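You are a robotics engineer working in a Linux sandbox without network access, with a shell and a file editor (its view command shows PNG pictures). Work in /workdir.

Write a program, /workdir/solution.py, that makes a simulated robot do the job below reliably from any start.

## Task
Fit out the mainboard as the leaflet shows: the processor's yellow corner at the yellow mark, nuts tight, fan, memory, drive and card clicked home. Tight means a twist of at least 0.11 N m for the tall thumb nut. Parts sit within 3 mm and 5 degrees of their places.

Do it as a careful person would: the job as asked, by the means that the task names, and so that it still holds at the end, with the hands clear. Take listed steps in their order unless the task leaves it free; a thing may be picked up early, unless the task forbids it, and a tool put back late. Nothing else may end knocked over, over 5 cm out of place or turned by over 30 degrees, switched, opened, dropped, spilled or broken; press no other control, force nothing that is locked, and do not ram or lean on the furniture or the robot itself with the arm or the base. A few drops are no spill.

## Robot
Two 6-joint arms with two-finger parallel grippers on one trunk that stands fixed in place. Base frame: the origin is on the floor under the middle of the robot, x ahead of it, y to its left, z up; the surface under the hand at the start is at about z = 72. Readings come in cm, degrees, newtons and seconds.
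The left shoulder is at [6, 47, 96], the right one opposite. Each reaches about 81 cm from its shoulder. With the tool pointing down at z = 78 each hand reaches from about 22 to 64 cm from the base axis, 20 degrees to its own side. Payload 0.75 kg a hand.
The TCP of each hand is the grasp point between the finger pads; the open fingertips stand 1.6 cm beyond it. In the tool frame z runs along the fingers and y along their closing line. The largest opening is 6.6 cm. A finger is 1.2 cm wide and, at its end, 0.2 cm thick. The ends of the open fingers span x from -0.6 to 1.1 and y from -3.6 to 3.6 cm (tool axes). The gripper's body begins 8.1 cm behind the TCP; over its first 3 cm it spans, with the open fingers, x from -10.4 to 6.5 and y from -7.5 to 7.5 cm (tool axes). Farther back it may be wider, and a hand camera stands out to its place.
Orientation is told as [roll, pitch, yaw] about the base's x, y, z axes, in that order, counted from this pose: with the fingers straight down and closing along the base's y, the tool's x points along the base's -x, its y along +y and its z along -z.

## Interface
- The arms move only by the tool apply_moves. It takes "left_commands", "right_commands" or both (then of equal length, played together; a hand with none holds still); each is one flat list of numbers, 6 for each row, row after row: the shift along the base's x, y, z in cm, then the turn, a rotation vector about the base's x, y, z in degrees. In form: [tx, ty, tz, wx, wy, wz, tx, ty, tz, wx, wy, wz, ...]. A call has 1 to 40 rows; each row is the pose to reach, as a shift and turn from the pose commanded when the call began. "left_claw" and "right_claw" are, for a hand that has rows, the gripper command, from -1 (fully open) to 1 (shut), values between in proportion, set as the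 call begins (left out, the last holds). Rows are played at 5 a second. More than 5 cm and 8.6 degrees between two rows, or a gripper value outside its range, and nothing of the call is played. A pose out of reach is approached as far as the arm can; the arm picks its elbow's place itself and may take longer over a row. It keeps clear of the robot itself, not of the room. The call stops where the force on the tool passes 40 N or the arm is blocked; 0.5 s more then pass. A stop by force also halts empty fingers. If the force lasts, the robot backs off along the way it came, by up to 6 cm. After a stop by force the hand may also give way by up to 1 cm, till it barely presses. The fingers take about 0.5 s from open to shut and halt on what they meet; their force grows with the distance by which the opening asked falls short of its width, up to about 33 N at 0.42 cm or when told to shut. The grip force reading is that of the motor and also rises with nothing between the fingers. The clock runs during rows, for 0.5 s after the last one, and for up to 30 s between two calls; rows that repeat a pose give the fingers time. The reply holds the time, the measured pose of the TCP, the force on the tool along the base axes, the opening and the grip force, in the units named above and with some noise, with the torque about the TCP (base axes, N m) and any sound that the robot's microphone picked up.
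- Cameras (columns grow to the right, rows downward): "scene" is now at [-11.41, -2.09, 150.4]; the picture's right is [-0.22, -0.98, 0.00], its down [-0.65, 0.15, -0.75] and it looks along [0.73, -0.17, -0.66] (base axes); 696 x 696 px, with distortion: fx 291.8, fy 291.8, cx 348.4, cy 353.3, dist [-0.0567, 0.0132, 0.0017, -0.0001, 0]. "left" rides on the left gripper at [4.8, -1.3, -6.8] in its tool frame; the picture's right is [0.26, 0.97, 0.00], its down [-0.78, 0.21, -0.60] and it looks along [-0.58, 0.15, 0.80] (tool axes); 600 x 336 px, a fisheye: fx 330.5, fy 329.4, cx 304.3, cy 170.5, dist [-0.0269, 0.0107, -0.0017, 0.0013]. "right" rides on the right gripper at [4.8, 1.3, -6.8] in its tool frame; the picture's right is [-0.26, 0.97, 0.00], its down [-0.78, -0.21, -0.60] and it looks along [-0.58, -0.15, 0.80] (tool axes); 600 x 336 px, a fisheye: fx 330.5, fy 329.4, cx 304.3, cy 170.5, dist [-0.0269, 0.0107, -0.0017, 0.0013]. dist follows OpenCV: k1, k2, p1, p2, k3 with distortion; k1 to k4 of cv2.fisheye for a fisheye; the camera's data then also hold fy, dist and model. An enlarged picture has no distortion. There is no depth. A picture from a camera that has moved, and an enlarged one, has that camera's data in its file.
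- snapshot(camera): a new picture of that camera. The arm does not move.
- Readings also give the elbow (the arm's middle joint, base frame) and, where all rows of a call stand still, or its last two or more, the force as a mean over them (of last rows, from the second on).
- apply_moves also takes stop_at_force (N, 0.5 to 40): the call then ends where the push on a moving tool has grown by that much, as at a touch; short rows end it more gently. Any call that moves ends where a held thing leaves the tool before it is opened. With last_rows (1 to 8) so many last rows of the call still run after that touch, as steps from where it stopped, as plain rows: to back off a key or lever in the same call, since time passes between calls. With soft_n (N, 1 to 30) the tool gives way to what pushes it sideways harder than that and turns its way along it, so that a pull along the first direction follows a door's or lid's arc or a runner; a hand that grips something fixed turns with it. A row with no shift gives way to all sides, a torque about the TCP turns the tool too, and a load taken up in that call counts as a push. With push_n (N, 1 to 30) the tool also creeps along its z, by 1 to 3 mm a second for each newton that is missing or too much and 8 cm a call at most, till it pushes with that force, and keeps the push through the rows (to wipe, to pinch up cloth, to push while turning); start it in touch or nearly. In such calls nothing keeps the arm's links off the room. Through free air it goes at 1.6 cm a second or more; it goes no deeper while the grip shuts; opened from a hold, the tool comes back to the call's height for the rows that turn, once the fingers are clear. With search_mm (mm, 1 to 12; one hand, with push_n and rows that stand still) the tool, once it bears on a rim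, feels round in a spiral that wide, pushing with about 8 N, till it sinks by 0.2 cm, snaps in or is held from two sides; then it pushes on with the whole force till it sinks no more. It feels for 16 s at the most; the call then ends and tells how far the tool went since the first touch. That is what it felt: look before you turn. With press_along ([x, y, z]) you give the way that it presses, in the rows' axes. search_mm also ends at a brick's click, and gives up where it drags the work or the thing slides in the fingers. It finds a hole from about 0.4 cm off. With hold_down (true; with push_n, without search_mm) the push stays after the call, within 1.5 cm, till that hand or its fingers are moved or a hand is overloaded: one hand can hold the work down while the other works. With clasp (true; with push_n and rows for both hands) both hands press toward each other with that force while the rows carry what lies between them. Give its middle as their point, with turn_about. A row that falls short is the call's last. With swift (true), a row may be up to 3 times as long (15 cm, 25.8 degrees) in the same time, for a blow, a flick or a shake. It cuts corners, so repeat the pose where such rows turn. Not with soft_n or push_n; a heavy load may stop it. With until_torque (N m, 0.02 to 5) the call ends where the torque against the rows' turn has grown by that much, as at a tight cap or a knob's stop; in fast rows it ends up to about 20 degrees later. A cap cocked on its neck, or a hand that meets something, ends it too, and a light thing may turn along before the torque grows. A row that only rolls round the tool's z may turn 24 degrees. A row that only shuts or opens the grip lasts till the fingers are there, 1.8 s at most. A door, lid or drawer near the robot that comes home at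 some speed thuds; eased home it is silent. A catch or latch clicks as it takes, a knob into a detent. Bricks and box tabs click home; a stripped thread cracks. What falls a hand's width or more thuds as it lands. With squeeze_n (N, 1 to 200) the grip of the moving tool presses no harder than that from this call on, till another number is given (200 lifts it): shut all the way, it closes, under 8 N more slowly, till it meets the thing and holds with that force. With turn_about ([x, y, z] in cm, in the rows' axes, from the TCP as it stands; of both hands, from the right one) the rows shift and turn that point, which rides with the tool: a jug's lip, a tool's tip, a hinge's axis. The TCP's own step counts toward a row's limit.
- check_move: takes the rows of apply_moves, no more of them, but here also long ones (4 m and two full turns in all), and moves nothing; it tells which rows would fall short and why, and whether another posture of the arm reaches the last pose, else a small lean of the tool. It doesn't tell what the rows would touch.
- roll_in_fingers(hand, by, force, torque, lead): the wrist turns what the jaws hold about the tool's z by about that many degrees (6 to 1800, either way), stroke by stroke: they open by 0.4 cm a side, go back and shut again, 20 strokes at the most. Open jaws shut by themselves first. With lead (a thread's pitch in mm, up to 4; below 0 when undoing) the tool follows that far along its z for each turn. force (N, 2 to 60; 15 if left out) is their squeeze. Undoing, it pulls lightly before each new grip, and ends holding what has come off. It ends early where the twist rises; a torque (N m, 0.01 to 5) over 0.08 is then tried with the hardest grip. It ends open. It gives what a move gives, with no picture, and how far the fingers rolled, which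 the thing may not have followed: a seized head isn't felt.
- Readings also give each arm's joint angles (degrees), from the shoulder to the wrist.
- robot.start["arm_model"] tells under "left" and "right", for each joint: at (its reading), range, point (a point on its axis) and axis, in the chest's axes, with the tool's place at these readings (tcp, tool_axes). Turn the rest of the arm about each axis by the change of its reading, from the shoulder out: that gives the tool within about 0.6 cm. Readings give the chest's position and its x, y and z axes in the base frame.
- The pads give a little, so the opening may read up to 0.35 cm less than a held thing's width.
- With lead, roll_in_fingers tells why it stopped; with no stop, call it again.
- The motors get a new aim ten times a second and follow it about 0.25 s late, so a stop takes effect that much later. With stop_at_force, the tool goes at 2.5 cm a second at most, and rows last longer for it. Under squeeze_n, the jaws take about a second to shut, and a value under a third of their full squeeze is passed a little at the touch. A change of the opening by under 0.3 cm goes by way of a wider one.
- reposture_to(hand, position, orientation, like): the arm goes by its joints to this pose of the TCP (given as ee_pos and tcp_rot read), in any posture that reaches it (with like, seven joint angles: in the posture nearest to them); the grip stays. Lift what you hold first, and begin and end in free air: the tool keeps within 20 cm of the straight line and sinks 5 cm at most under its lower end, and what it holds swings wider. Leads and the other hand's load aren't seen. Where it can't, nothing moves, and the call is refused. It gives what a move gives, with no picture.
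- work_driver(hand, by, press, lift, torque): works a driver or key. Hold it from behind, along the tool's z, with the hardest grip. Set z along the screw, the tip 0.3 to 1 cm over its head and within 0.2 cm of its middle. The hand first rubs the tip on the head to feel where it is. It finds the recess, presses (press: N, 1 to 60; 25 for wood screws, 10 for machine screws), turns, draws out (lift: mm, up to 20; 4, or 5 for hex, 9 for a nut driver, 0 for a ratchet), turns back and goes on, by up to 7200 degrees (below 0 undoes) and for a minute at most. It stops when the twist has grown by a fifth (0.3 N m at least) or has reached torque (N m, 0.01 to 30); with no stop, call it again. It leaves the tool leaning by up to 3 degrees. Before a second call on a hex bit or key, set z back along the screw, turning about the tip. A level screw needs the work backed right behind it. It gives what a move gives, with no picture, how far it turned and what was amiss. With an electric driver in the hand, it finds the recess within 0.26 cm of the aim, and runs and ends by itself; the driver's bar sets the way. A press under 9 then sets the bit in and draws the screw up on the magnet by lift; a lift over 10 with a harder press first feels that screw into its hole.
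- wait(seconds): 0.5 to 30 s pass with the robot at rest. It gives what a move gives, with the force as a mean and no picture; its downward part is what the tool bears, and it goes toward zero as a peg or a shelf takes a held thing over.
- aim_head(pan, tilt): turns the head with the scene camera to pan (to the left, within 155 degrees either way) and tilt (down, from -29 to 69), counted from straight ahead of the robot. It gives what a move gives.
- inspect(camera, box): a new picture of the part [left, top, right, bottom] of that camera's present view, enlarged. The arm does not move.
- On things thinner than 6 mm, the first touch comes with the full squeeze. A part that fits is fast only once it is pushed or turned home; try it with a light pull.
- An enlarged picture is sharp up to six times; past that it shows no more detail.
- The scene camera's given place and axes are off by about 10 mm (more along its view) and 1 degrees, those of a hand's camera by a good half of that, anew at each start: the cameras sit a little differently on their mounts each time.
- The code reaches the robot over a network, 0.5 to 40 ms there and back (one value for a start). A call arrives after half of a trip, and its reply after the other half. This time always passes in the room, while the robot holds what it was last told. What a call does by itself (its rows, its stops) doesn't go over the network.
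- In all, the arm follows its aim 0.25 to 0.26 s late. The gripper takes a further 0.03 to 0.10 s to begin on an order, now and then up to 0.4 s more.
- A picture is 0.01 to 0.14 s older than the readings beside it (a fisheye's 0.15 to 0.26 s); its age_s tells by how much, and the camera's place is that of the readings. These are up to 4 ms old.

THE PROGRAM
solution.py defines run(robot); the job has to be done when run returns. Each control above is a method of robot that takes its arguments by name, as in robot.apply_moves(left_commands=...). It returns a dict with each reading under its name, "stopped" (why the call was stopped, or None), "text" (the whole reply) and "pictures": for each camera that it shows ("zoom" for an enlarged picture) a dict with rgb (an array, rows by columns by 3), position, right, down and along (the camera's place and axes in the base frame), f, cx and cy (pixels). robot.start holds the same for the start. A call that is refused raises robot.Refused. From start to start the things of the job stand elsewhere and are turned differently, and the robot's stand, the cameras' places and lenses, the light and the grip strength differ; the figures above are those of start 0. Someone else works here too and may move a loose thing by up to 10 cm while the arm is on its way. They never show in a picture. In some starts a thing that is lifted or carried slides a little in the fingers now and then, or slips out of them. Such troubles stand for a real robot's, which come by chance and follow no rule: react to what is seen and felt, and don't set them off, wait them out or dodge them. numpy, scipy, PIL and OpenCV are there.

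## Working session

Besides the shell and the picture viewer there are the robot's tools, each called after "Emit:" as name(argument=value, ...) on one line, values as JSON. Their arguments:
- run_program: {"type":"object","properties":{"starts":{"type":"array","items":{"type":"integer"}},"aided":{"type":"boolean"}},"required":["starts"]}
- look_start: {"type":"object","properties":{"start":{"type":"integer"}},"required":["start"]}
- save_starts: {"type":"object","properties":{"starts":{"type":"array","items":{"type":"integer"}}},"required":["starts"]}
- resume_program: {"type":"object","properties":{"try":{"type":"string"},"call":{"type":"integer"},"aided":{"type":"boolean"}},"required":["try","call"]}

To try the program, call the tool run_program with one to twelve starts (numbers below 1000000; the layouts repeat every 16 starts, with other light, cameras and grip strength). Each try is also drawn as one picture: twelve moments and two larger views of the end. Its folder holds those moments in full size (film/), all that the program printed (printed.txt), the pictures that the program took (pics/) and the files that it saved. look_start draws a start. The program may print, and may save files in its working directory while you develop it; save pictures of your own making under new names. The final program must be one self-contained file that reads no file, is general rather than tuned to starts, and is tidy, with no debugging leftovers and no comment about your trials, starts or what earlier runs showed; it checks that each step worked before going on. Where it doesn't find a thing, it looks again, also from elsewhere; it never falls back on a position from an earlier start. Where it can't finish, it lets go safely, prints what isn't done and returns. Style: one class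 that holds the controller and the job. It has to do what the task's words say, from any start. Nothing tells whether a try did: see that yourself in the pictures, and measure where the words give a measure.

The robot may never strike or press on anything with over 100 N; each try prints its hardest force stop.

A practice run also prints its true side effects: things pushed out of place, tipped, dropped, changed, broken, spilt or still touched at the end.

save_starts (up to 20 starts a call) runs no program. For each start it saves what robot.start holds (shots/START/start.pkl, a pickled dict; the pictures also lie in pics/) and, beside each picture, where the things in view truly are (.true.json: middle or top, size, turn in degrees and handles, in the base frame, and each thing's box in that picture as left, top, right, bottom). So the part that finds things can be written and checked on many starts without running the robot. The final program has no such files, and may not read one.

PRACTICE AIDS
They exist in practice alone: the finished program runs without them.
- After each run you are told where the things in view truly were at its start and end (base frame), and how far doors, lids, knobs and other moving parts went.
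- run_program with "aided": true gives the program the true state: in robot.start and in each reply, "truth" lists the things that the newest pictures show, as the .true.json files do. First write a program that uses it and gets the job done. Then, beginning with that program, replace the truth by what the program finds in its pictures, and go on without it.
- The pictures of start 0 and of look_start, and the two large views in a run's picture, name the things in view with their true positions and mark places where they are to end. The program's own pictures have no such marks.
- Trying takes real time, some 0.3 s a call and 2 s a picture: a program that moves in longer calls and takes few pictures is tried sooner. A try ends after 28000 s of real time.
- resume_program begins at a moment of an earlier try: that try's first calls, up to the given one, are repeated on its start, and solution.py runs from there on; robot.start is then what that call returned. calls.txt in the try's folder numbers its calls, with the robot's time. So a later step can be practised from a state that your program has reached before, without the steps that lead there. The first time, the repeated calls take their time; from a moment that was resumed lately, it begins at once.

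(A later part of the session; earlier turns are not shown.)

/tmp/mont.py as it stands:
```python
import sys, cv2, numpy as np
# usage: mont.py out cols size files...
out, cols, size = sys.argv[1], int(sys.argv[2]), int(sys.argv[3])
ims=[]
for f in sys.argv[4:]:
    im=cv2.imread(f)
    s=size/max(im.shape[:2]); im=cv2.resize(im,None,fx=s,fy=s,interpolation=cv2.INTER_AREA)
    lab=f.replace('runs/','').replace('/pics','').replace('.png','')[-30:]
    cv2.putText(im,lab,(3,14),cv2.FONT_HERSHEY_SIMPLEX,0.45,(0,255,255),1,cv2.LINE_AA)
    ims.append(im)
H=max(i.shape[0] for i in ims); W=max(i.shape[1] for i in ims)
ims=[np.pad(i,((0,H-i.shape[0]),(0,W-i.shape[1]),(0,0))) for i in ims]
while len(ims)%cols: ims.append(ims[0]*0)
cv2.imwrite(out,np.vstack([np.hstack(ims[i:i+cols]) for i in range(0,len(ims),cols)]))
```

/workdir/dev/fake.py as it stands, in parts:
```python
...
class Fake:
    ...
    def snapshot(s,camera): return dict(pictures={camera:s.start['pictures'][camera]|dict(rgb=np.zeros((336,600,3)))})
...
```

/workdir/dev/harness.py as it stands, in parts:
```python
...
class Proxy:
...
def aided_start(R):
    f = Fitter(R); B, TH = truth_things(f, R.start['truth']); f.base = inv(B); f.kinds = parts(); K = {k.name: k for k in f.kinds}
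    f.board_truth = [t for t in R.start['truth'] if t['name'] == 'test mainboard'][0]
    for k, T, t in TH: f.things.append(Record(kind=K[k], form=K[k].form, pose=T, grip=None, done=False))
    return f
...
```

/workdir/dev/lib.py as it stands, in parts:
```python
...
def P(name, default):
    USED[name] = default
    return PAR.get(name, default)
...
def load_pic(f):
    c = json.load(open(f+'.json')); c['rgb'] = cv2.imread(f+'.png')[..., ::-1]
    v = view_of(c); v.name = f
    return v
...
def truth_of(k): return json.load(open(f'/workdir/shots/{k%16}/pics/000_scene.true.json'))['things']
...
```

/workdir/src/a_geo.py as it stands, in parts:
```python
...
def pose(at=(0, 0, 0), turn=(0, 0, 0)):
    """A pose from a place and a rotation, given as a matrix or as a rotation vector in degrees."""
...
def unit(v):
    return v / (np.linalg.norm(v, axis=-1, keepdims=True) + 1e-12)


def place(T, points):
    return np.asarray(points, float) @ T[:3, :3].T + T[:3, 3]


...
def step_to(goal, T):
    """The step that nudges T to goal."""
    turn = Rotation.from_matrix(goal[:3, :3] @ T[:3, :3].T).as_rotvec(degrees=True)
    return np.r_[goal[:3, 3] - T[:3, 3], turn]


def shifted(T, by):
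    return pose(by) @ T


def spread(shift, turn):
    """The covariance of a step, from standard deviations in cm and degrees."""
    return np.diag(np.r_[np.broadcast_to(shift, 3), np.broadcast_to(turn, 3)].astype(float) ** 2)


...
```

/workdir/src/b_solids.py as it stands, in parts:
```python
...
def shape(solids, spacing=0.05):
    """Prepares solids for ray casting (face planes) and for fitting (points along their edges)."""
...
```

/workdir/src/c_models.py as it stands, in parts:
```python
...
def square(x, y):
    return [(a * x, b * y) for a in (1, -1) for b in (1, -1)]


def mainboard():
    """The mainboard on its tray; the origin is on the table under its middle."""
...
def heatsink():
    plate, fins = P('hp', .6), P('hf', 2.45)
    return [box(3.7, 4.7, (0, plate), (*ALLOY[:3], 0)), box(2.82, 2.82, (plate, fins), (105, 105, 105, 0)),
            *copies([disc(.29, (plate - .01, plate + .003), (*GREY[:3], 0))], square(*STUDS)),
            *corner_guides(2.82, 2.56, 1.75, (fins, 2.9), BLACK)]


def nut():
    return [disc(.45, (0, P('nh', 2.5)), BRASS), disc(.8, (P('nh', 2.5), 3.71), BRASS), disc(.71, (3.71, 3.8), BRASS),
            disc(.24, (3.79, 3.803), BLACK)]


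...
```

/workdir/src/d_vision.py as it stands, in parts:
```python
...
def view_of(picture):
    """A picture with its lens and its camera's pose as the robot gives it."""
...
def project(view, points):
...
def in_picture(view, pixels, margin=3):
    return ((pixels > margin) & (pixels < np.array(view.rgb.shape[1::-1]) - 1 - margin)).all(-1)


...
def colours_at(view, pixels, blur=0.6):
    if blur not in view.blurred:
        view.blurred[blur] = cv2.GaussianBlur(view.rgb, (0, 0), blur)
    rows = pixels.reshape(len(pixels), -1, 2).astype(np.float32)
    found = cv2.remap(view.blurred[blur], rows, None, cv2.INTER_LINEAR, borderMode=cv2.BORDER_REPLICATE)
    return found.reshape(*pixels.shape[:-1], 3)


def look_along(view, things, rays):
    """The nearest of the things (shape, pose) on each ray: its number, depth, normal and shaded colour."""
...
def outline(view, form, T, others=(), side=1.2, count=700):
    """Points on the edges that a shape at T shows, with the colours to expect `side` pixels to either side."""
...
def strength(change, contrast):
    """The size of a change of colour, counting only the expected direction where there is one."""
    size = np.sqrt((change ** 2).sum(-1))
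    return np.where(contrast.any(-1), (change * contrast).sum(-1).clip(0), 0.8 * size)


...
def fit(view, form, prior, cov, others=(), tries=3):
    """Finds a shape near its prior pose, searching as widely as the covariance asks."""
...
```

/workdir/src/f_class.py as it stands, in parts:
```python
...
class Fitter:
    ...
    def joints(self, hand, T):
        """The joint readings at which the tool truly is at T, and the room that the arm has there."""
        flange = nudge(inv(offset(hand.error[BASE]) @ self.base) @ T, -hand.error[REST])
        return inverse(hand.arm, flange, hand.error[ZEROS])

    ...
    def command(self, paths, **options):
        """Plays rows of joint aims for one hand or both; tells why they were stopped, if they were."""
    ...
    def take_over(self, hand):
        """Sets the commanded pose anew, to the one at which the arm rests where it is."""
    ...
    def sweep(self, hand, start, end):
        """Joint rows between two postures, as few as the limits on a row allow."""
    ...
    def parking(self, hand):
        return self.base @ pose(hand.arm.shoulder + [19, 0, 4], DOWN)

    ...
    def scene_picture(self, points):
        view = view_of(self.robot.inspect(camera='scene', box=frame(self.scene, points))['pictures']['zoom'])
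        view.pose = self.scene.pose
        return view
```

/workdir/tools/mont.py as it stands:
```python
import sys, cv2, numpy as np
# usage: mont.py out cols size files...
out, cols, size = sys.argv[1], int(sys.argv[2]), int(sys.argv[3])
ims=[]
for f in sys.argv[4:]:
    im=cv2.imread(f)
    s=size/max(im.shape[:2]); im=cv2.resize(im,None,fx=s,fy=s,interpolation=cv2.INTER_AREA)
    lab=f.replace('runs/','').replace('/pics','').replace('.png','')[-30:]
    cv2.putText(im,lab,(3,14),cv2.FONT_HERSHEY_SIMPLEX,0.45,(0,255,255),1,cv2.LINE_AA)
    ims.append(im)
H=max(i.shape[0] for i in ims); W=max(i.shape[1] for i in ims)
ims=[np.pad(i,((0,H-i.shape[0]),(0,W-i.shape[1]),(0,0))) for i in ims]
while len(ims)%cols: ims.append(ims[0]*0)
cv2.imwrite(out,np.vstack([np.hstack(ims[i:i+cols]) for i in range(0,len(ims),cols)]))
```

```bash
cd /workdir; cp -r src /tmp/src_bak_0025
python3 - <<'E'
import re
s=open('src/c_models.py').read()
s=s.replace("plate, fins = P('hp', .6), P('hf', 2.45)","plate, fins = P('plate', .45), 2.45")
s=s.replace("P('nh', 2.5)","2.5")
open('src/c_models.py','w').write(s)
E
cat >> src/d_vision.py <<'E'


def likeness(seen, colour):
    """How well seen colours suit a surface's colour, with room for shade and gloss."""
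    seen, shiny, colour = seen + 20, 1 - colour[..., 3], colour[..., :3] + 20
    hue = ((unit(seen) - unit(colour)) ** 2).sum(-1) / 0.13 ** 2
    shade = np.log(seen.sum(-1) / colour.sum(-1)) / (0.4 + 0.3 * shiny)
    return np.exp(-0.5 * (hue + shade ** 2))


def balance(view, things):
    """Finds the picture's colour cast from the matt surfaces of things that are known to be there."""
    form, T = things[0]
    points = place(T, np.random.default_rng(0).uniform(form.low.min(0), form.high.max(0), (6000, 3)))
    points = points[in_picture(view, project(view, points))]
    met = look_along(view, things, points - view.pose[:3, 3])
    matt = (met.thing == 0) & (met.colour[:, 3] > 0)
    if matt.sum() > 50:
        view.gain = np.median(colours_at(view, project(view, points[matt])) / met.colour[matt, :3], 0)


def resemblance(view, edges, pixels, side):
    """How well the edges, and the shape's own colours beside them, fit when put at each row of pixels."""
    seen = np.array([colours_at(view, pixels + k * side * edges.across, 0.5 * side) for k in (1, -1)]) / view.gain.astype('f')
    rise = strength(seen[0] - seen[1], edges.contrast.astype('f'))
    like = np.where(edges.own[:, None], likeness(seen, edges.colour[:, None].astype('f')), np.nan)
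    return (rise / (rise + 8 + 0.08 * seen.sum(0).mean(-1)) * np.nan_to_num(np.nanmean(like, 0)) * in_picture(view, pixels)).mean(1)


def search(view, form, turns, middle, reach, others=(), tries=6):
    """Looks all over a square for a shape in any of the given turns, standing at about the height of the square's middle.

    Gives the likeliest finds, each with its pose and its score."""
    centre = form.points.mean(0)
    radius = np.linalg.norm(form.points - centre, axis=1).max()
    cell = max(radius / 12, 0.3)
    side = round(float(cell * view.f[0] / np.linalg.norm(middle - view.pose[:3, 3])), 1)
    steps = np.arange(-reach, reach, cell)
    spots = middle + np.stack(np.meshgrid(steps, steps, 0), -1).reshape(-1, 3)
    spots = spots[in_picture(view, project(view, spots))]
    pixels = project(view, spots)
    slopes = np.stack([project(view, spots + axis) - pixels for axis in (X, Y, Z)], 1)
    poses, values = [], []
    for turn, period in turns:
        for yaw in np.linspace(0, period, int(period * DEG * radius / cell / 1.6) + 1, endpoint=False):
            T = pose(turn=yaw * Z) @ turn
            T[:3, 3] = -(place(T, centre) * [1, 1, 0] + place(T, form.corners).min(0) * Z)
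            edges = outline(view, form, shifted(T, middle), (), side, 20)
            if len(edges.index) > 5:
                poses.append(T)
                values.append(resemblance(view, edges, (pixels[:, None] + (edges.points - middle) @ slopes).astype('f'), side))
    values, finds = np.array(values), []
    for _ in range(tries * (values.size > 0)):
        t, s = np.unravel_index(values.argmax(), values.shape)
        turned = np.array([np.linalg.norm(step_to(T, poses[t])[3:]) > 40 for T in poses])
        values[np.ix_(~turned | (radius < 3), np.linalg.norm(spots - spots[s], axis=1) < 0.5 * radius)] = 0
        found = fit(view, form, shifted(poses[t], spots[s]), spread(cell, (7, 7, 5)), others, 2)
        edges = outline(view, form, found.pose, others, max(side / 3, 1.5), 200)
        found.score = found.support * resemblance(view, edges, edges.pixels[None], max(side / 3, 1.5))[0] if found.count else 0
        finds.append(found)
    return sorted(finds, key=lambda found: -found.score)
E
cat > dev/t24.py <<'E'
exec(open('/workdir/dev/lib.py').read())
import warnings; warnings.simplefilter('ignore')
M=shape(mainboard())
for k in range(16):
    v=load_pic(f'/workdir/shots/{k}/pics/000_scene'); t0=time.time()
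    F=search(v,M,[(np.eye(4),360)],np.array([45,0,73.2]),40,tries=3)
    b=[t for t in truth_of(k) if t['name']=='test mainboard'][0]['centre']
    print(k,[(round(f.score,2),round(f.support,2)) for f in F],step_to(F[0].pose,pose((b[0],b[1],72))),round(time.time()-t0,1))
E
python3 dev/t24.py
```

```text
0 [(np.float64(0.25), np.float64(0.78)), (np.float64(0.05), np.float64(0.48)), (np.float64(0.05), np.float64(0.42))] [ 0.76  1.23 -1.2   1.14 -0.65 -0.58] 3.2
1 [(np.float64(0.24), np.float64(0.71)), (np.float64(0.05), np.float64(0.42)), (np.float64(0.05), np.float64(0.39))] [-1.03 -0.53  0.29 -0.81  0.33 -0.49] 2.7
2 [(np.float64(0.06), np.float64(0.45)), (np.float64(0.04), np.float64(0.37)), (np.float64(0.04), np.float64(0.37))] [ 17.17   4.89   1.2    0.19  14.32 -81.1 ] 3.3
3 [(np.float64(0.2), np.float64(0.72)), (np.float64(0.06), np.float64(0.41)), (np.float64(0.05), np.float64(0.45))] [ 1.29  0.81 -1.96  0.03  0.03  0.12] 3.3
4 [(np.float64(0.21), np.float64(0.76)), (np.float64(0.07), np.float64(0.52)), (np.float64(0.04), np.float64(0.39))] [-0.35 -1.5  -1.95 -0.39  0.21 -0.57] 3.3
5 [(np.float64(0.2), np.float64(0.7)), (np.float64(0.06), np.float64(0.38)), (np.float64(0.04), np.float64(0.37))] [-1.25  1.2  -0.91  0.6   1.15  0.34] 2.8
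6 [(np.float64(0.28), np.float64(0.78)), (np.float64(0.11), np.float64(0.57)), (np.float64(0.06), np.float64(0.47))] [-0.07  0.06  2.68 -0.01 -1.29  0.33] 3.2
7 [(np.float64(0.05), np.float64(0.45)), (np.float64(0.05), np.float64(0.39)), (np.float64(0.04), np.float64(0.38))] [ -1.76   5.64   1.   -13.15 -20.52  90.51] 3.1
8 [(np.float64(0.05), np.float64(0.41)), (np.float64(0.05), np.float64(0.47)), (np.float64(0.04), np.float64(0.41))] [ 20.76  16.82  -1.28   3.86  -0.7  166.37] 2.9
9 [(np.float64(0.06), np.float64(0.59)), (np.float64(0.06), np.float64(0.41)), (np.float64(0.04), np.float64(0.36))] [-2.24 -1.31  1.53 12.49 11.6  89.21] 3.4
10 [(np.float64(0.06), np.float64(0.43)), (np.float64(0.05), np.float64(0.42)), (np.float64(0.05), np.float64(0.41))] [13.85 22.15 -0.73  8.49 19.31 11.58] 4.1
11 [(np.float64(0.08), np.float64(0.49)), (np.float64(0.07), np.float64(0.45)), (np.float64(0.06), np.float64(0.4))] [ -0.72   3.76   1.62   3.73  -4.63 -90.32] 3.3
12 [(np.float64(0.05), np.float64(0.45)), (np.float64(0.05), np.float64(0.4)), (np.float64(0.03), np.float64(0.36))] [ 27.81   2.35   0.04 -20.97  15.07 165.33] 3.3
13 [(np.float64(0.06), np.float64(0.41)), (np.float64(0.06), np.float64(0.36)), (np.float64(0.06), np.float64(0.42))] [19.12  0.19  2.09  9.14 21.77 30.87] 3.1
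14 [(np.float64(0.25), np.float64(0.77)), (np.float64(0.04), np.float64(0.42)), (np.float64(0.04), np.float64(0.33))] [-1.63 -0.88  0.75 -0.48  1.13 -0.4 ] 2.9
15 [(np.float64(0.24), np.float64(0.76)), (np.float64(0.08), np.float64(0.54)), (np.float64(0.08), np.float64(0.54))] [-1.72 -0.84 -1.32 -0.51  0.72 -0.25] 2.6
```

```bash
cd /workdir; cat > solution.py <<'E'
exec(open('/workdir/dev/harness.py').read())
def run(robot):
    R=Proxy(robot); f=aided_start(R)
    for h in f.hands: f.take_over(h)
    f.command([(h,f.sweep(h,h.q,f.joints(h,f.parking(h))[0])) for h in f.hands])
    f.scene=view_of(R.snapshot(camera='scene')['pictures']['scene']); f.scene.pose=f.base@f.scene.pose
    for y in (0,29,-29): f.scene_picture(np.array([(-3+a,y+b,z) for a,b in square(16,17) for z in (0,4)]))
E
```

```text
(no output)
```

Emit:
run_program(starts=[16,17,18,19,20,21,22,23], aided=true)

```text
start 16: the program ran to its end; ended at 6 s after 7 calls; force stops 0; side effects: none; picture: runs/027_start16/film.png
truly, at the start (base frame, cm): processor middle [47.0, 1.0, 74.4], turned -90.0 degrees; finned heatsink middle [55.7, 18.9, 74.6], turned -98.0 degrees; tall thumb nut middle [33.9, 2.1, 73.9], turned 93.0 degrees; tall thumb nut middle [45.3, 4.9, 75.1], turned 2.0 degrees; tall thumb nut middle [43.3, 12.8, 75.1], turned -12.0 degrees; tall thumb nut middle [35.0, 17.9, 73.9], turned 153.0 degrees; white heatsink fan middle [55.5, 1.0, 73.9], turned -90.0 degrees; red memory stick middle [39.9, -41.5, 75.0], turned 180.0 degrees; red memory stick middle [44.9, -41.5, 75.0], turned 180.0 degrees; plug-in drive middle [42.5, -53.0, 75.0], turned -90.0 degrees; graphics card middle [53.8, -42.0, 76.7], turned -90.0 degrees; test mainboard middle [50.3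, -18.0, 75.6], turned -90.0 degrees; blue kit board middle [48.5, -18.0, 73.2], turned -90.0 degrees
truly, at the end (base frame, cm): processor middle [47.0, 1.0, 74.4], turned -90.0 degrees; finned heatsink middle [55.7, 18.9, 74.6], turned -98.0 degrees; tall thumb nut middle [33.9, 2.1, 73.9], turned 93.0 degrees; tall thumb nut middle [45.3, 4.9, 75.1], turned 2.0 degrees; tall thumb nut middle [43.3, 12.8, 75.1], turned -12.0 degrees; tall thumb nut middle [35.0, 17.9, 73.9], turned 153.0 degrees; white heatsink fan middle [55.5, 1.0, 73.9], turned -90.0 degrees; red memory stick middle [39.9, -41.5, 75.0], turned 180.0 degrees; red memory stick middle [44.9, -41.5, 75.0], turned 180.0 degrees; plug-in drive middle [42.5, -53.0, 75.0], turned -90.0 degrees; graphics card middle [53.8, -42.0, 76.7], turned -90.0 degrees; blue brush middle [37.0, 56.3, 72.3], turned -82.0 degrees; plastic spudger middle [41.0, 56.0, 72.2], turned -94.0 degrees; alcohol pad middle [49.0, 55.0, 73.4], turned -90.0 degrees; laptop battery middle [38.0, -79.0, 72.8], turned -89.0 degrees; solid state drive middle [47.0, -75.0, 72.7], turned -92.0 degrees

start 17: the program ran to its end; ended at 6 s after 7 calls; force stops 0; side effects: none; picture: runs/027_start17/film.png
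truly, at the start (base frame, cm): processor middle [42.0, 11.0, 74.4], turned -90.0 degrees; finned heatsink middle [45.5, 28.8, 74.6], turned 136.0 degrees; tall thumb nut middle [29.5, 12.1, 73.9], turned 116.0 degrees; tall thumb nut middle [39.5, 16.5, 75.1], turned 81.0 degrees; tall thumb nut middle [36.4, 18.8, 75.1], turned 89.0 degrees; tall thumb nut middle [32.7, 26.7, 75.1], turned 159.0 degrees; white heatsink fan middle [50.5, 11.0, 73.9], turned -90.0 degrees; red memory stick middle [34.9, -31.5, 75.0], turned 180.0 degrees; red memory stick middle [39.9, -31.5, 75.0], turned 180.0 degrees; plug-in drive middle [37.5, -43.0, 75.0], turned -90.0 degrees; graphics card middle [48.5, -41.2, 74.0], turned -165.0 degrees; test mainboard middle [45.3, -8.0, 75.6], turned -90.0 degrees; blue kit board middle [43.5, -8.0, 73.2], turned -90.0 degrees; mainboard leaflet middle [68.5, 4.0, 85.7], turned -90.0 degrees
truly, at the end (base frame, cm): processor middle [42.0, 11.0, 74.4], turned -90.0 degrees; finned heatsink middle [45.5, 28.8, 74.6], turned 136.0 degrees; tall thumb nut middle [29.5, 12.1, 73.9], turned 116.0 degrees; tall thumb nut middle [39.5, 16.5, 75.1], turned 81.0 degrees; tall thumb nut middle [36.4, 18.8, 75.1], turned 89.0 degrees; tall thumb nut middle [32.7, 26.7, 75.1], turned 159.0 degrees; white heatsink fan middle [50.5, 11.0, 73.9], turned -90.0 degrees; red memory stick middle [34.9, -31.5, 75.0], turned 180.0 degrees; red memory stick middle [39.9, -31.5, 75.0], turned 180.0 degrees; plug-in drive middle [37.5, -43.0, 75.0], turned -90.0 degrees; graphics card middle [48.5, -41.2, 74.0], turned -165.0 degrees; blue brush middle [32.0, 66.3, 72.3], turned -82.0 degrees; plastic spudger middle [36.0, 66.0, 72.2], turned -94.0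 degrees; laptop battery middle [33.0, -69.0, 72.8], turned -89.0 degrees; solid state drive middle [42.0, -65.0, 72.7], turned -92.0 degrees; alcohol pad middle [44.0, 65.0, 73.4], turned -90.0 degrees

start 18: the program ran to its end; ended at 6 s after 7 calls; force stops 0; side effects: none; picture: runs/027_start18/film.png
truly, at the start (base frame, cm): processor middle [47.0, 21.0, 74.4], turned -90.0 degrees; finned heatsink middle [53.7, 40.1, 74.6], turned -72.0 degrees; tall thumb nut middle [34.7, 21.3, 73.9], turned -133.0 degrees; tall thumb nut middle [42.4, 24.2, 75.1], turned -109.0 degrees; tall thumb nut middle [44.2, 29.6, 75.1], turned -151.0 degrees; tall thumb nut middle [33.4, 39.2, 73.9], turned 175.0 degrees; white heatsink fan middle [55.5, 21.0, 73.9], turned -90.0 degrees; red memory stick middle [39.9, -21.5, 75.0], turned 180.0 degrees; red memory stick middle [44.9, -21.5, 75.0], turned 180.0 degrees; plug-in drive middle [42.5, -33.0, 75.0], turned -90.0 degrees; graphics card middle [51.7, -26.4, 74.9], turned -95.0 degrees; blue kit board middle [48.5, 2.0, 73.2], turned -90.0 degrees; test mainboard middle [50.3, 2.0, 75.6], turned -90.0 degrees
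truly, at the end (base frame, cm): processor middle [47.0, 21.0, 74.4], turned -90.0 degrees; finned heatsink middle [53.7, 40.1, 74.6], turned -72.0 degrees; tall thumb nut middle [34.7, 21.3, 73.9], turned -133.0 degrees; tall thumb nut middle [42.4, 24.2, 75.1], turned -109.0 degrees; tall thumb nut middle [44.2, 29.6, 75.1], turned -151.0 degrees; tall thumb nut middle [33.4, 39.2, 73.9], turned 175.0 degrees; white heatsink fan middle [55.5, 21.0, 73.9], turned -90.0 degrees; red memory stick middle [39.9, -21.5, 75.0], turned 180.0 degrees; red memory stick middle [44.9, -21.5, 75.0], turned 180.0 degrees; plug-in drive middle [42.5, -33.0, 75.0], turned -90.0 degrees; graphics card middle [51.7, -26.4, 74.9], turned -95.0 degrees; laptop battery middle [38.0, -59.0, 72.8], turned -89.0 degrees; solid state drive middle [47.0, -55.0, 72.7], turned -92.0 degrees; blue parts tray middle [42.5, -66.0, 72.9], turned -90.0 degrees; solid state drive middle [47.0, -66.5, 72.7], turned -87.0 degrees; blue brush middle [37.0, 76.3, 72.3], turned -82.0 degrees

start 19: the program ran to its end; ended at 6 s after 7 calls; force stops 0; side effects: none; picture: runs/027_start19/film.png
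truly, at the start (base frame, cm): processor middle [37.0, 16.0, 74.4], turned -90.0 degrees; finned heatsink middle [45.8, 36.6, 74.5], turned -30.0 degrees; tall thumb nut middle [32.5, 12.5, 75.1], turned 167.0 degrees; tall thumb nut middle [25.2, 19.0, 73.9], turned 167.0 degrees; tall thumb nut middle [31.6, 25.9, 75.1], turned 144.0 degrees; tall thumb nut middle [33.0, 37.1, 73.9], turned -74.0 degrees; white heatsink fan middle [45.5, 16.0, 73.9], turned -90.0 degrees; red memory stick middle [29.9, -26.5, 75.0], turned -180.0 degrees; red memory stick middle [34.9, -26.5, 75.0], turned -180.0 degrees; plug-in drive middle [32.5, -38.0, 75.0], turned -90.0 degrees; graphics card middle [43.8, -27.0, 76.7], turned -90.0 degrees; test mainboard middle [40.3, -3.0, 75.6], turned -90.0 degrees; blue kit board middle [38.5, -3.0, 73.2], turned -90.0 degrees; mainboard leaflet middle [64.3, 7.6, 85.7], turned -89.0 degrees
truly, at the end (base frame, cm): processor middle [37.0, 16.0, 74.4], turned -90.0 degrees; finned heatsink middle [45.8, 36.6, 74.5], turned -30.0 degrees; tall thumb nut middle [32.5, 12.5, 75.1], turned 167.0 degrees; tall thumb nut middle [25.2, 19.0, 73.9], turned 167.0 degrees; tall thumb nut middle [31.6, 25.9, 75.1], turned 144.0 degrees; tall thumb nut middle [33.0, 37.1, 73.9], turned -74.0 degrees; white heatsink fan middle [45.5, 16.0, 73.9], turned -90.0 degrees; red memory stick middle [29.9, -26.5, 75.0], turned -180.0 degrees; red memory stick middle [34.9, -26.5, 75.0], turned -180.0 degrees; plug-in drive middle [32.5, -38.0, 75.0], turned -90.0 degrees; graphics card middle [43.8, -27.0, 76.7], turned -90.0 degrees; laptop battery middle [28.0, -64.0, 72.8], turned -89.0 degrees; solid state drive middle [37.0, -60.0, 72.7],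 turned -92.0 degrees; blue brush middle [27.0, 71.3, 72.3], turned -82.0 degrees; plastic spudger middle [31.0, 71.0, 72.2], turned -94.0 degrees; blue parts tray middle [32.5, -71.0, 72.9], turned -90.0 degrees

start 20: the program ran to its end; ended at 5 s after 7 calls; force stops 0; side effects: none; picture: runs/027_start20/film.png
truly, at the start (base frame, cm): processor middle [42.0, 16.0, 74.4], turned -90.0 degrees; finned heatsink middle [39.2, 38.6, 74.1], turned 146.0 degrees; tall thumb nut middle [37.4, 13.1, 75.1], turned 144.0 degrees; tall thumb nut middle [34.1, 15.7, 75.1], turned -172.0 degrees; tall thumb nut middle [29.0, 25.7, 73.9], turned -62.0 degrees; tall thumb nut middle [30.3, 31.9, 73.9], turned -45.0 degrees; white heatsink fan middle [52.3, 15.4, 73.9], turned 47.0 degrees; red memory stick middle [34.9, -26.5, 75.0], turned 180.0 degrees; red memory stick middle [39.9, -26.5, 75.0], turned 180.0 degrees; plug-in drive middle [37.5, -38.0, 75.0], turned -90.0 degrees; graphics card middle [48.8, -27.0, 76.7], turned -90.0 degrees; test mainboard middle [45.3, -3.0, 75.6], turned -90.0 degrees; blue kit board middle [43.5, -3.0, 73.2], turned -90.0 degrees; mainboard leaflet middle [68.7, 8.9, 85.7], turned -91.0 degrees; computer mouse middle [70.4, -30.9, 74.1], turned -94.0 degrees
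truly, at the end (base frame, cm): processor middle [42.0, 16.0, 74.4], turned -90.0 degrees; finned heatsink middle [39.2, 38.6, 74.1], turned 146.0 degrees; tall thumb nut middle [37.4, 13.1, 75.1], turned 144.0 degrees; tall thumb nut middle [34.1, 15.7, 75.1], turned -172.0 degrees; tall thumb nut middle [29.0, 25.7, 73.9], turned -62.0 degrees; tall thumb nut middle [30.3, 31.9, 73.9], turned -45.0 degrees; white heatsink fan middle [52.3, 15.4, 73.9], turned 47.0 degrees; red memory stick middle [34.9, -26.5, 75.0], turned 180.0 degrees; red memory stick middle [39.9, -26.5, 75.0], turned 180.0 degrees; plug-in drive middle [37.5, -38.0, 75.0], turned -90.0 degrees; graphics card middle [48.8, -27.0, 76.7], turned -90.0 degrees; laptop battery middle [33.0, -64.0, 72.8], turned -89.0 degrees; solid state drive middle [42.0, -60.0, 72.7], turned -92.0 degrees; blue brush middle [32.0, 71.3, 72.3], turned -82.0 degrees; plastic spudger middle [36.0, 71.0, 72.2], turned -94.0 degrees; blue parts tray middle [37.5, -71.0, 72.9], turned -90.0 degrees

start 21: the program ran to its end; ended at 6 s after 7 calls; force stops 0; side effects: none; picture: runs/027_start21/film.png
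truly, at the start (base frame, cm): processor middle [47.0, 21.0, 74.4], turned -90.0 degrees; finned heatsink middle [49.9, 40.6, 74.6], turned -40.0 degrees; tall thumb nut middle [33.9, 15.9, 73.9], turned 9.0 degrees; tall thumb nut middle [43.8, 26.7, 75.1], turned -79.0 degrees; tall thumb nut middle [34.2, 28.4, 73.9], turned 176.0 degrees; tall thumb nut middle [33.9, 35.9, 73.9], turned 72.0 degrees; white heatsink fan middle [54.2, 20.9, 73.9], turned -113.0 degrees; red memory stick middle [39.9, -21.5, 75.0], turned 180.0 degrees; red memory stick middle [44.9, -21.5, 75.0], turned 180.0 degrees; plug-in drive middle [42.5, -33.0, 75.0], turned -90.0 degrees; graphics card middle [56.8, -24.5, 76.7], turned -124.0 degrees; test mainboard middle [50.3, 2.0, 75.6], turned -90.0 degrees; blue kit board middle [48.5, 2.0, 73.2], turned -90.0 degrees
truly, at the end (base frame, cm): processor middle [47.0, 21.0, 74.4], turned -90.0 degrees; finned heatsink middle [49.9, 40.6, 74.6], turned -40.0 degrees; tall thumb nut middle [33.9, 15.9, 73.9], turned 9.0 degrees; tall thumb nut middle [43.8, 26.7, 75.1], turned -79.0 degrees; tall thumb nut middle [34.2, 28.4, 73.9], turned 176.0 degrees; tall thumb nut middle [33.9, 35.9, 73.9], turned 72.0 degrees; white heatsink fan middle [54.2, 20.9, 73.9], turned -113.0 degrees; red memory stick middle [39.9, -21.5, 75.0], turned 180.0 degrees; red memory stick middle [44.9, -21.5, 75.0], turned 180.0 degrees; plug-in drive middle [42.5, -33.0, 75.0], turned -90.0 degrees; graphics card middle [56.8, -24.5, 76.7], turned -124.0 degrees; laptop battery middle [38.0, -59.0, 72.8], turned -89.0 degrees; solid state drive middle [47.0, -55.0, 72.7], turned -92.0 degrees; blue parts tray middle [42.5, -66.0, 72.9], turned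 -90.0 degrees; solid state drive middle [47.0, -66.5, 72.7], turned -87.0 degrees; blue brush middle [37.0, 76.3, 72.3], turned -82.0 degrees

start 22: the program ran to its end; ended at 6 s after 7 calls; force stops 0; side effects: none; picture: runs/027_start22/film.png
truly, at the start (base frame, cm): processor middle [37.0, 6.0, 74.4], turned -90.0 degrees; finned heatsink middle [28.9, 28.0, 74.2], turned 164.0 degrees; tall thumb nut middle [32.5, 3.2, 75.1], turned -141.0 degrees; tall thumb nut middle [24.8, 11.5, 73.9], turned 70.0 degrees; tall thumb nut middle [29.5, 15.4, 75.1], turned -90.0 degrees; tall thumb nut middle [23.8, 20.2, 73.9], turned -11.0 degrees; white heatsink fan middle [47.2, 8.3, 73.9], turned 102.0 degrees; red memory stick middle [29.9, -36.5, 75.0], turned 180.0 degrees; red memory stick middle [34.9, -36.5, 75.0], turned 180.0 degrees; plug-in drive middle [32.5, -48.0, 75.0], turned -90.0 degrees; graphics card middle [41.4, -42.1, 76.7], turned 75.0 degrees; computer mouse middle [65.4, -40.9, 74.1], turned -94.0 degrees; test mainboard middle [40.3, -13.0, 75.6], turned -90.0 degrees; blue kit board middle [38.5, -13.0, 73.2], turned -90.0 degrees; mainboard leaflet middle [63.5, 0.0, 85.7], turned -92.0 degrees
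truly, at the end (base frame, cm): processor middle [37.0, 6.0, 74.4], turned -90.0 degrees; finned heatsink middle [28.9, 28.0, 74.2], turned 164.0 degrees; tall thumb nut middle [32.5, 3.2, 75.1], turned -141.0 degrees; tall thumb nut middle [24.8, 11.5, 73.9], turned 70.0 degrees; tall thumb nut middle [29.5, 15.4, 75.1], turned -90.0 degrees; tall thumb nut middle [23.8, 20.2, 73.9], turned -11.0 degrees; white heatsink fan middle [47.2, 8.3, 73.9], turned 102.0 degrees; red memory stick middle [29.9, -36.5, 75.0], turned 180.0 degrees; red memory stick middle [34.9, -36.5, 75.0], turned 180.0 degrees; plug-in drive middle [32.5, -48.0, 75.0], turned -90.0 degrees; graphics card middle [41.4, -42.1, 76.7], turned 75.0 degrees; blue brush middle [27.0, 61.3, 72.3], turned -82.0 degrees; plastic spudger middle [31.0, 61.0, 72.2], turned -94.0 degrees; alcohol pad middle [39.0, 60.0, 73.4], turned -90.0 degrees; solid state drive middle [37.0, -70.0, 72.7], turned -92.0 degrees; laptop battery middle [28.0, -74.0, 72.8], turned -89.0 degrees

start 23: the program ran to its end; ended at 6 s after 7 calls; force stops 0; side effects: none; picture: runs/027_start23/film.png
truly, at the start (base frame, cm): processor middle [37.0, 16.0, 74.4], turned -90.0 degrees; finned heatsink middle [39.8, 36.8, 74.5], turned 116.0 degrees; tall thumb nut middle [23.8, 14.3, 73.9], turned -173.0 degrees; tall thumb nut middle [35.0, 20.4, 75.1], turned -40.0 degrees; tall thumb nut middle [34.2, 24.1, 75.1], turned 175.0 degrees; tall thumb nut middle [24.0, 31.7, 73.9], turned 157.0 degrees; white heatsink fan middle [45.5, 16.0, 73.9], turned -90.0 degrees; red memory stick middle [29.9, -26.5, 75.0], turned -180.0 degrees; red memory stick middle [34.9, -26.5, 75.0], turned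 -180.0 degrees; plug-in drive middle [32.5, -38.0, 75.0], turned -90.0 degrees; graphics card middle [42.8, -32.6, 75.2], turned 109.0 degrees; test mainboard middle [40.3, -3.0, 75.6], turned -90.0 degrees; blue kit board middle [38.5, -3.0, 73.2], turned -90.0 degrees; mainboard leaflet middle [64.5, 8.8, 85.7], turned -93.0 degrees
truly, at the end (base frame, cm): processor middle [37.0, 16.0, 74.4], turned -90.0 degrees; finned heatsink middle [39.8, 36.8, 74.5], turned 116.0 degrees; tall thumb nut middle [23.8, 14.3, 73.9], turned -173.0 degrees; tall thumb nut middle [35.0, 20.4, 75.1], turned -40.0 degrees; tall thumb nut middle [34.2, 24.1, 75.1], turned 175.0 degrees; tall thumb nut middle [24.0, 31.7, 73.9], turned 157.0 degrees; white heatsink fan middle [45.5, 16.0, 73.9], turned -90.0 degrees; red memory stick middle [29.9, -26.5, 75.0], turned -180.0 degrees; red memory stick middle [34.9, -26.5, 75.0], turned -180.0 degrees; plug-in drive middle [32.5, -38.0, 75.0], turned -90.0 degrees; graphics card middle [42.8, -32.6, 75.2], turned 109.0 degrees; laptop battery middle [28.0, -64.0, 72.8], turned -89.0 degrees; solid state drive middle [37.0, -60.0, 72.7], turned -92.0 degrees; blue brush middle [27.0, 71.3, 72.3], turned -82.0 degrees; plastic spudger middle [31.0, 71.0, 72.2], turned -94.0 degrees; blue parts tray middle [32.5, -71.0, 72.9], turned -90.0 degrees
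```

```bash
cd /workdir; ls runs/027_start16/pics; python3 tools/mont.py view/m.png 4 450 runs/027_start1[6-9]/pics/00[67]_zoom.png runs/027_start2[0-3]/pics/00[67]_zoom.png
```

```text
000_left.json
000_left.png
000_right.json
000_right.png
000_scene.json
000_scene.png
005_scene.json
005_scene.png
006_zoom.json
006_zoom.png
007_zoom.json
007_zoom.png
008_zoom.json
008_zoom.png
```

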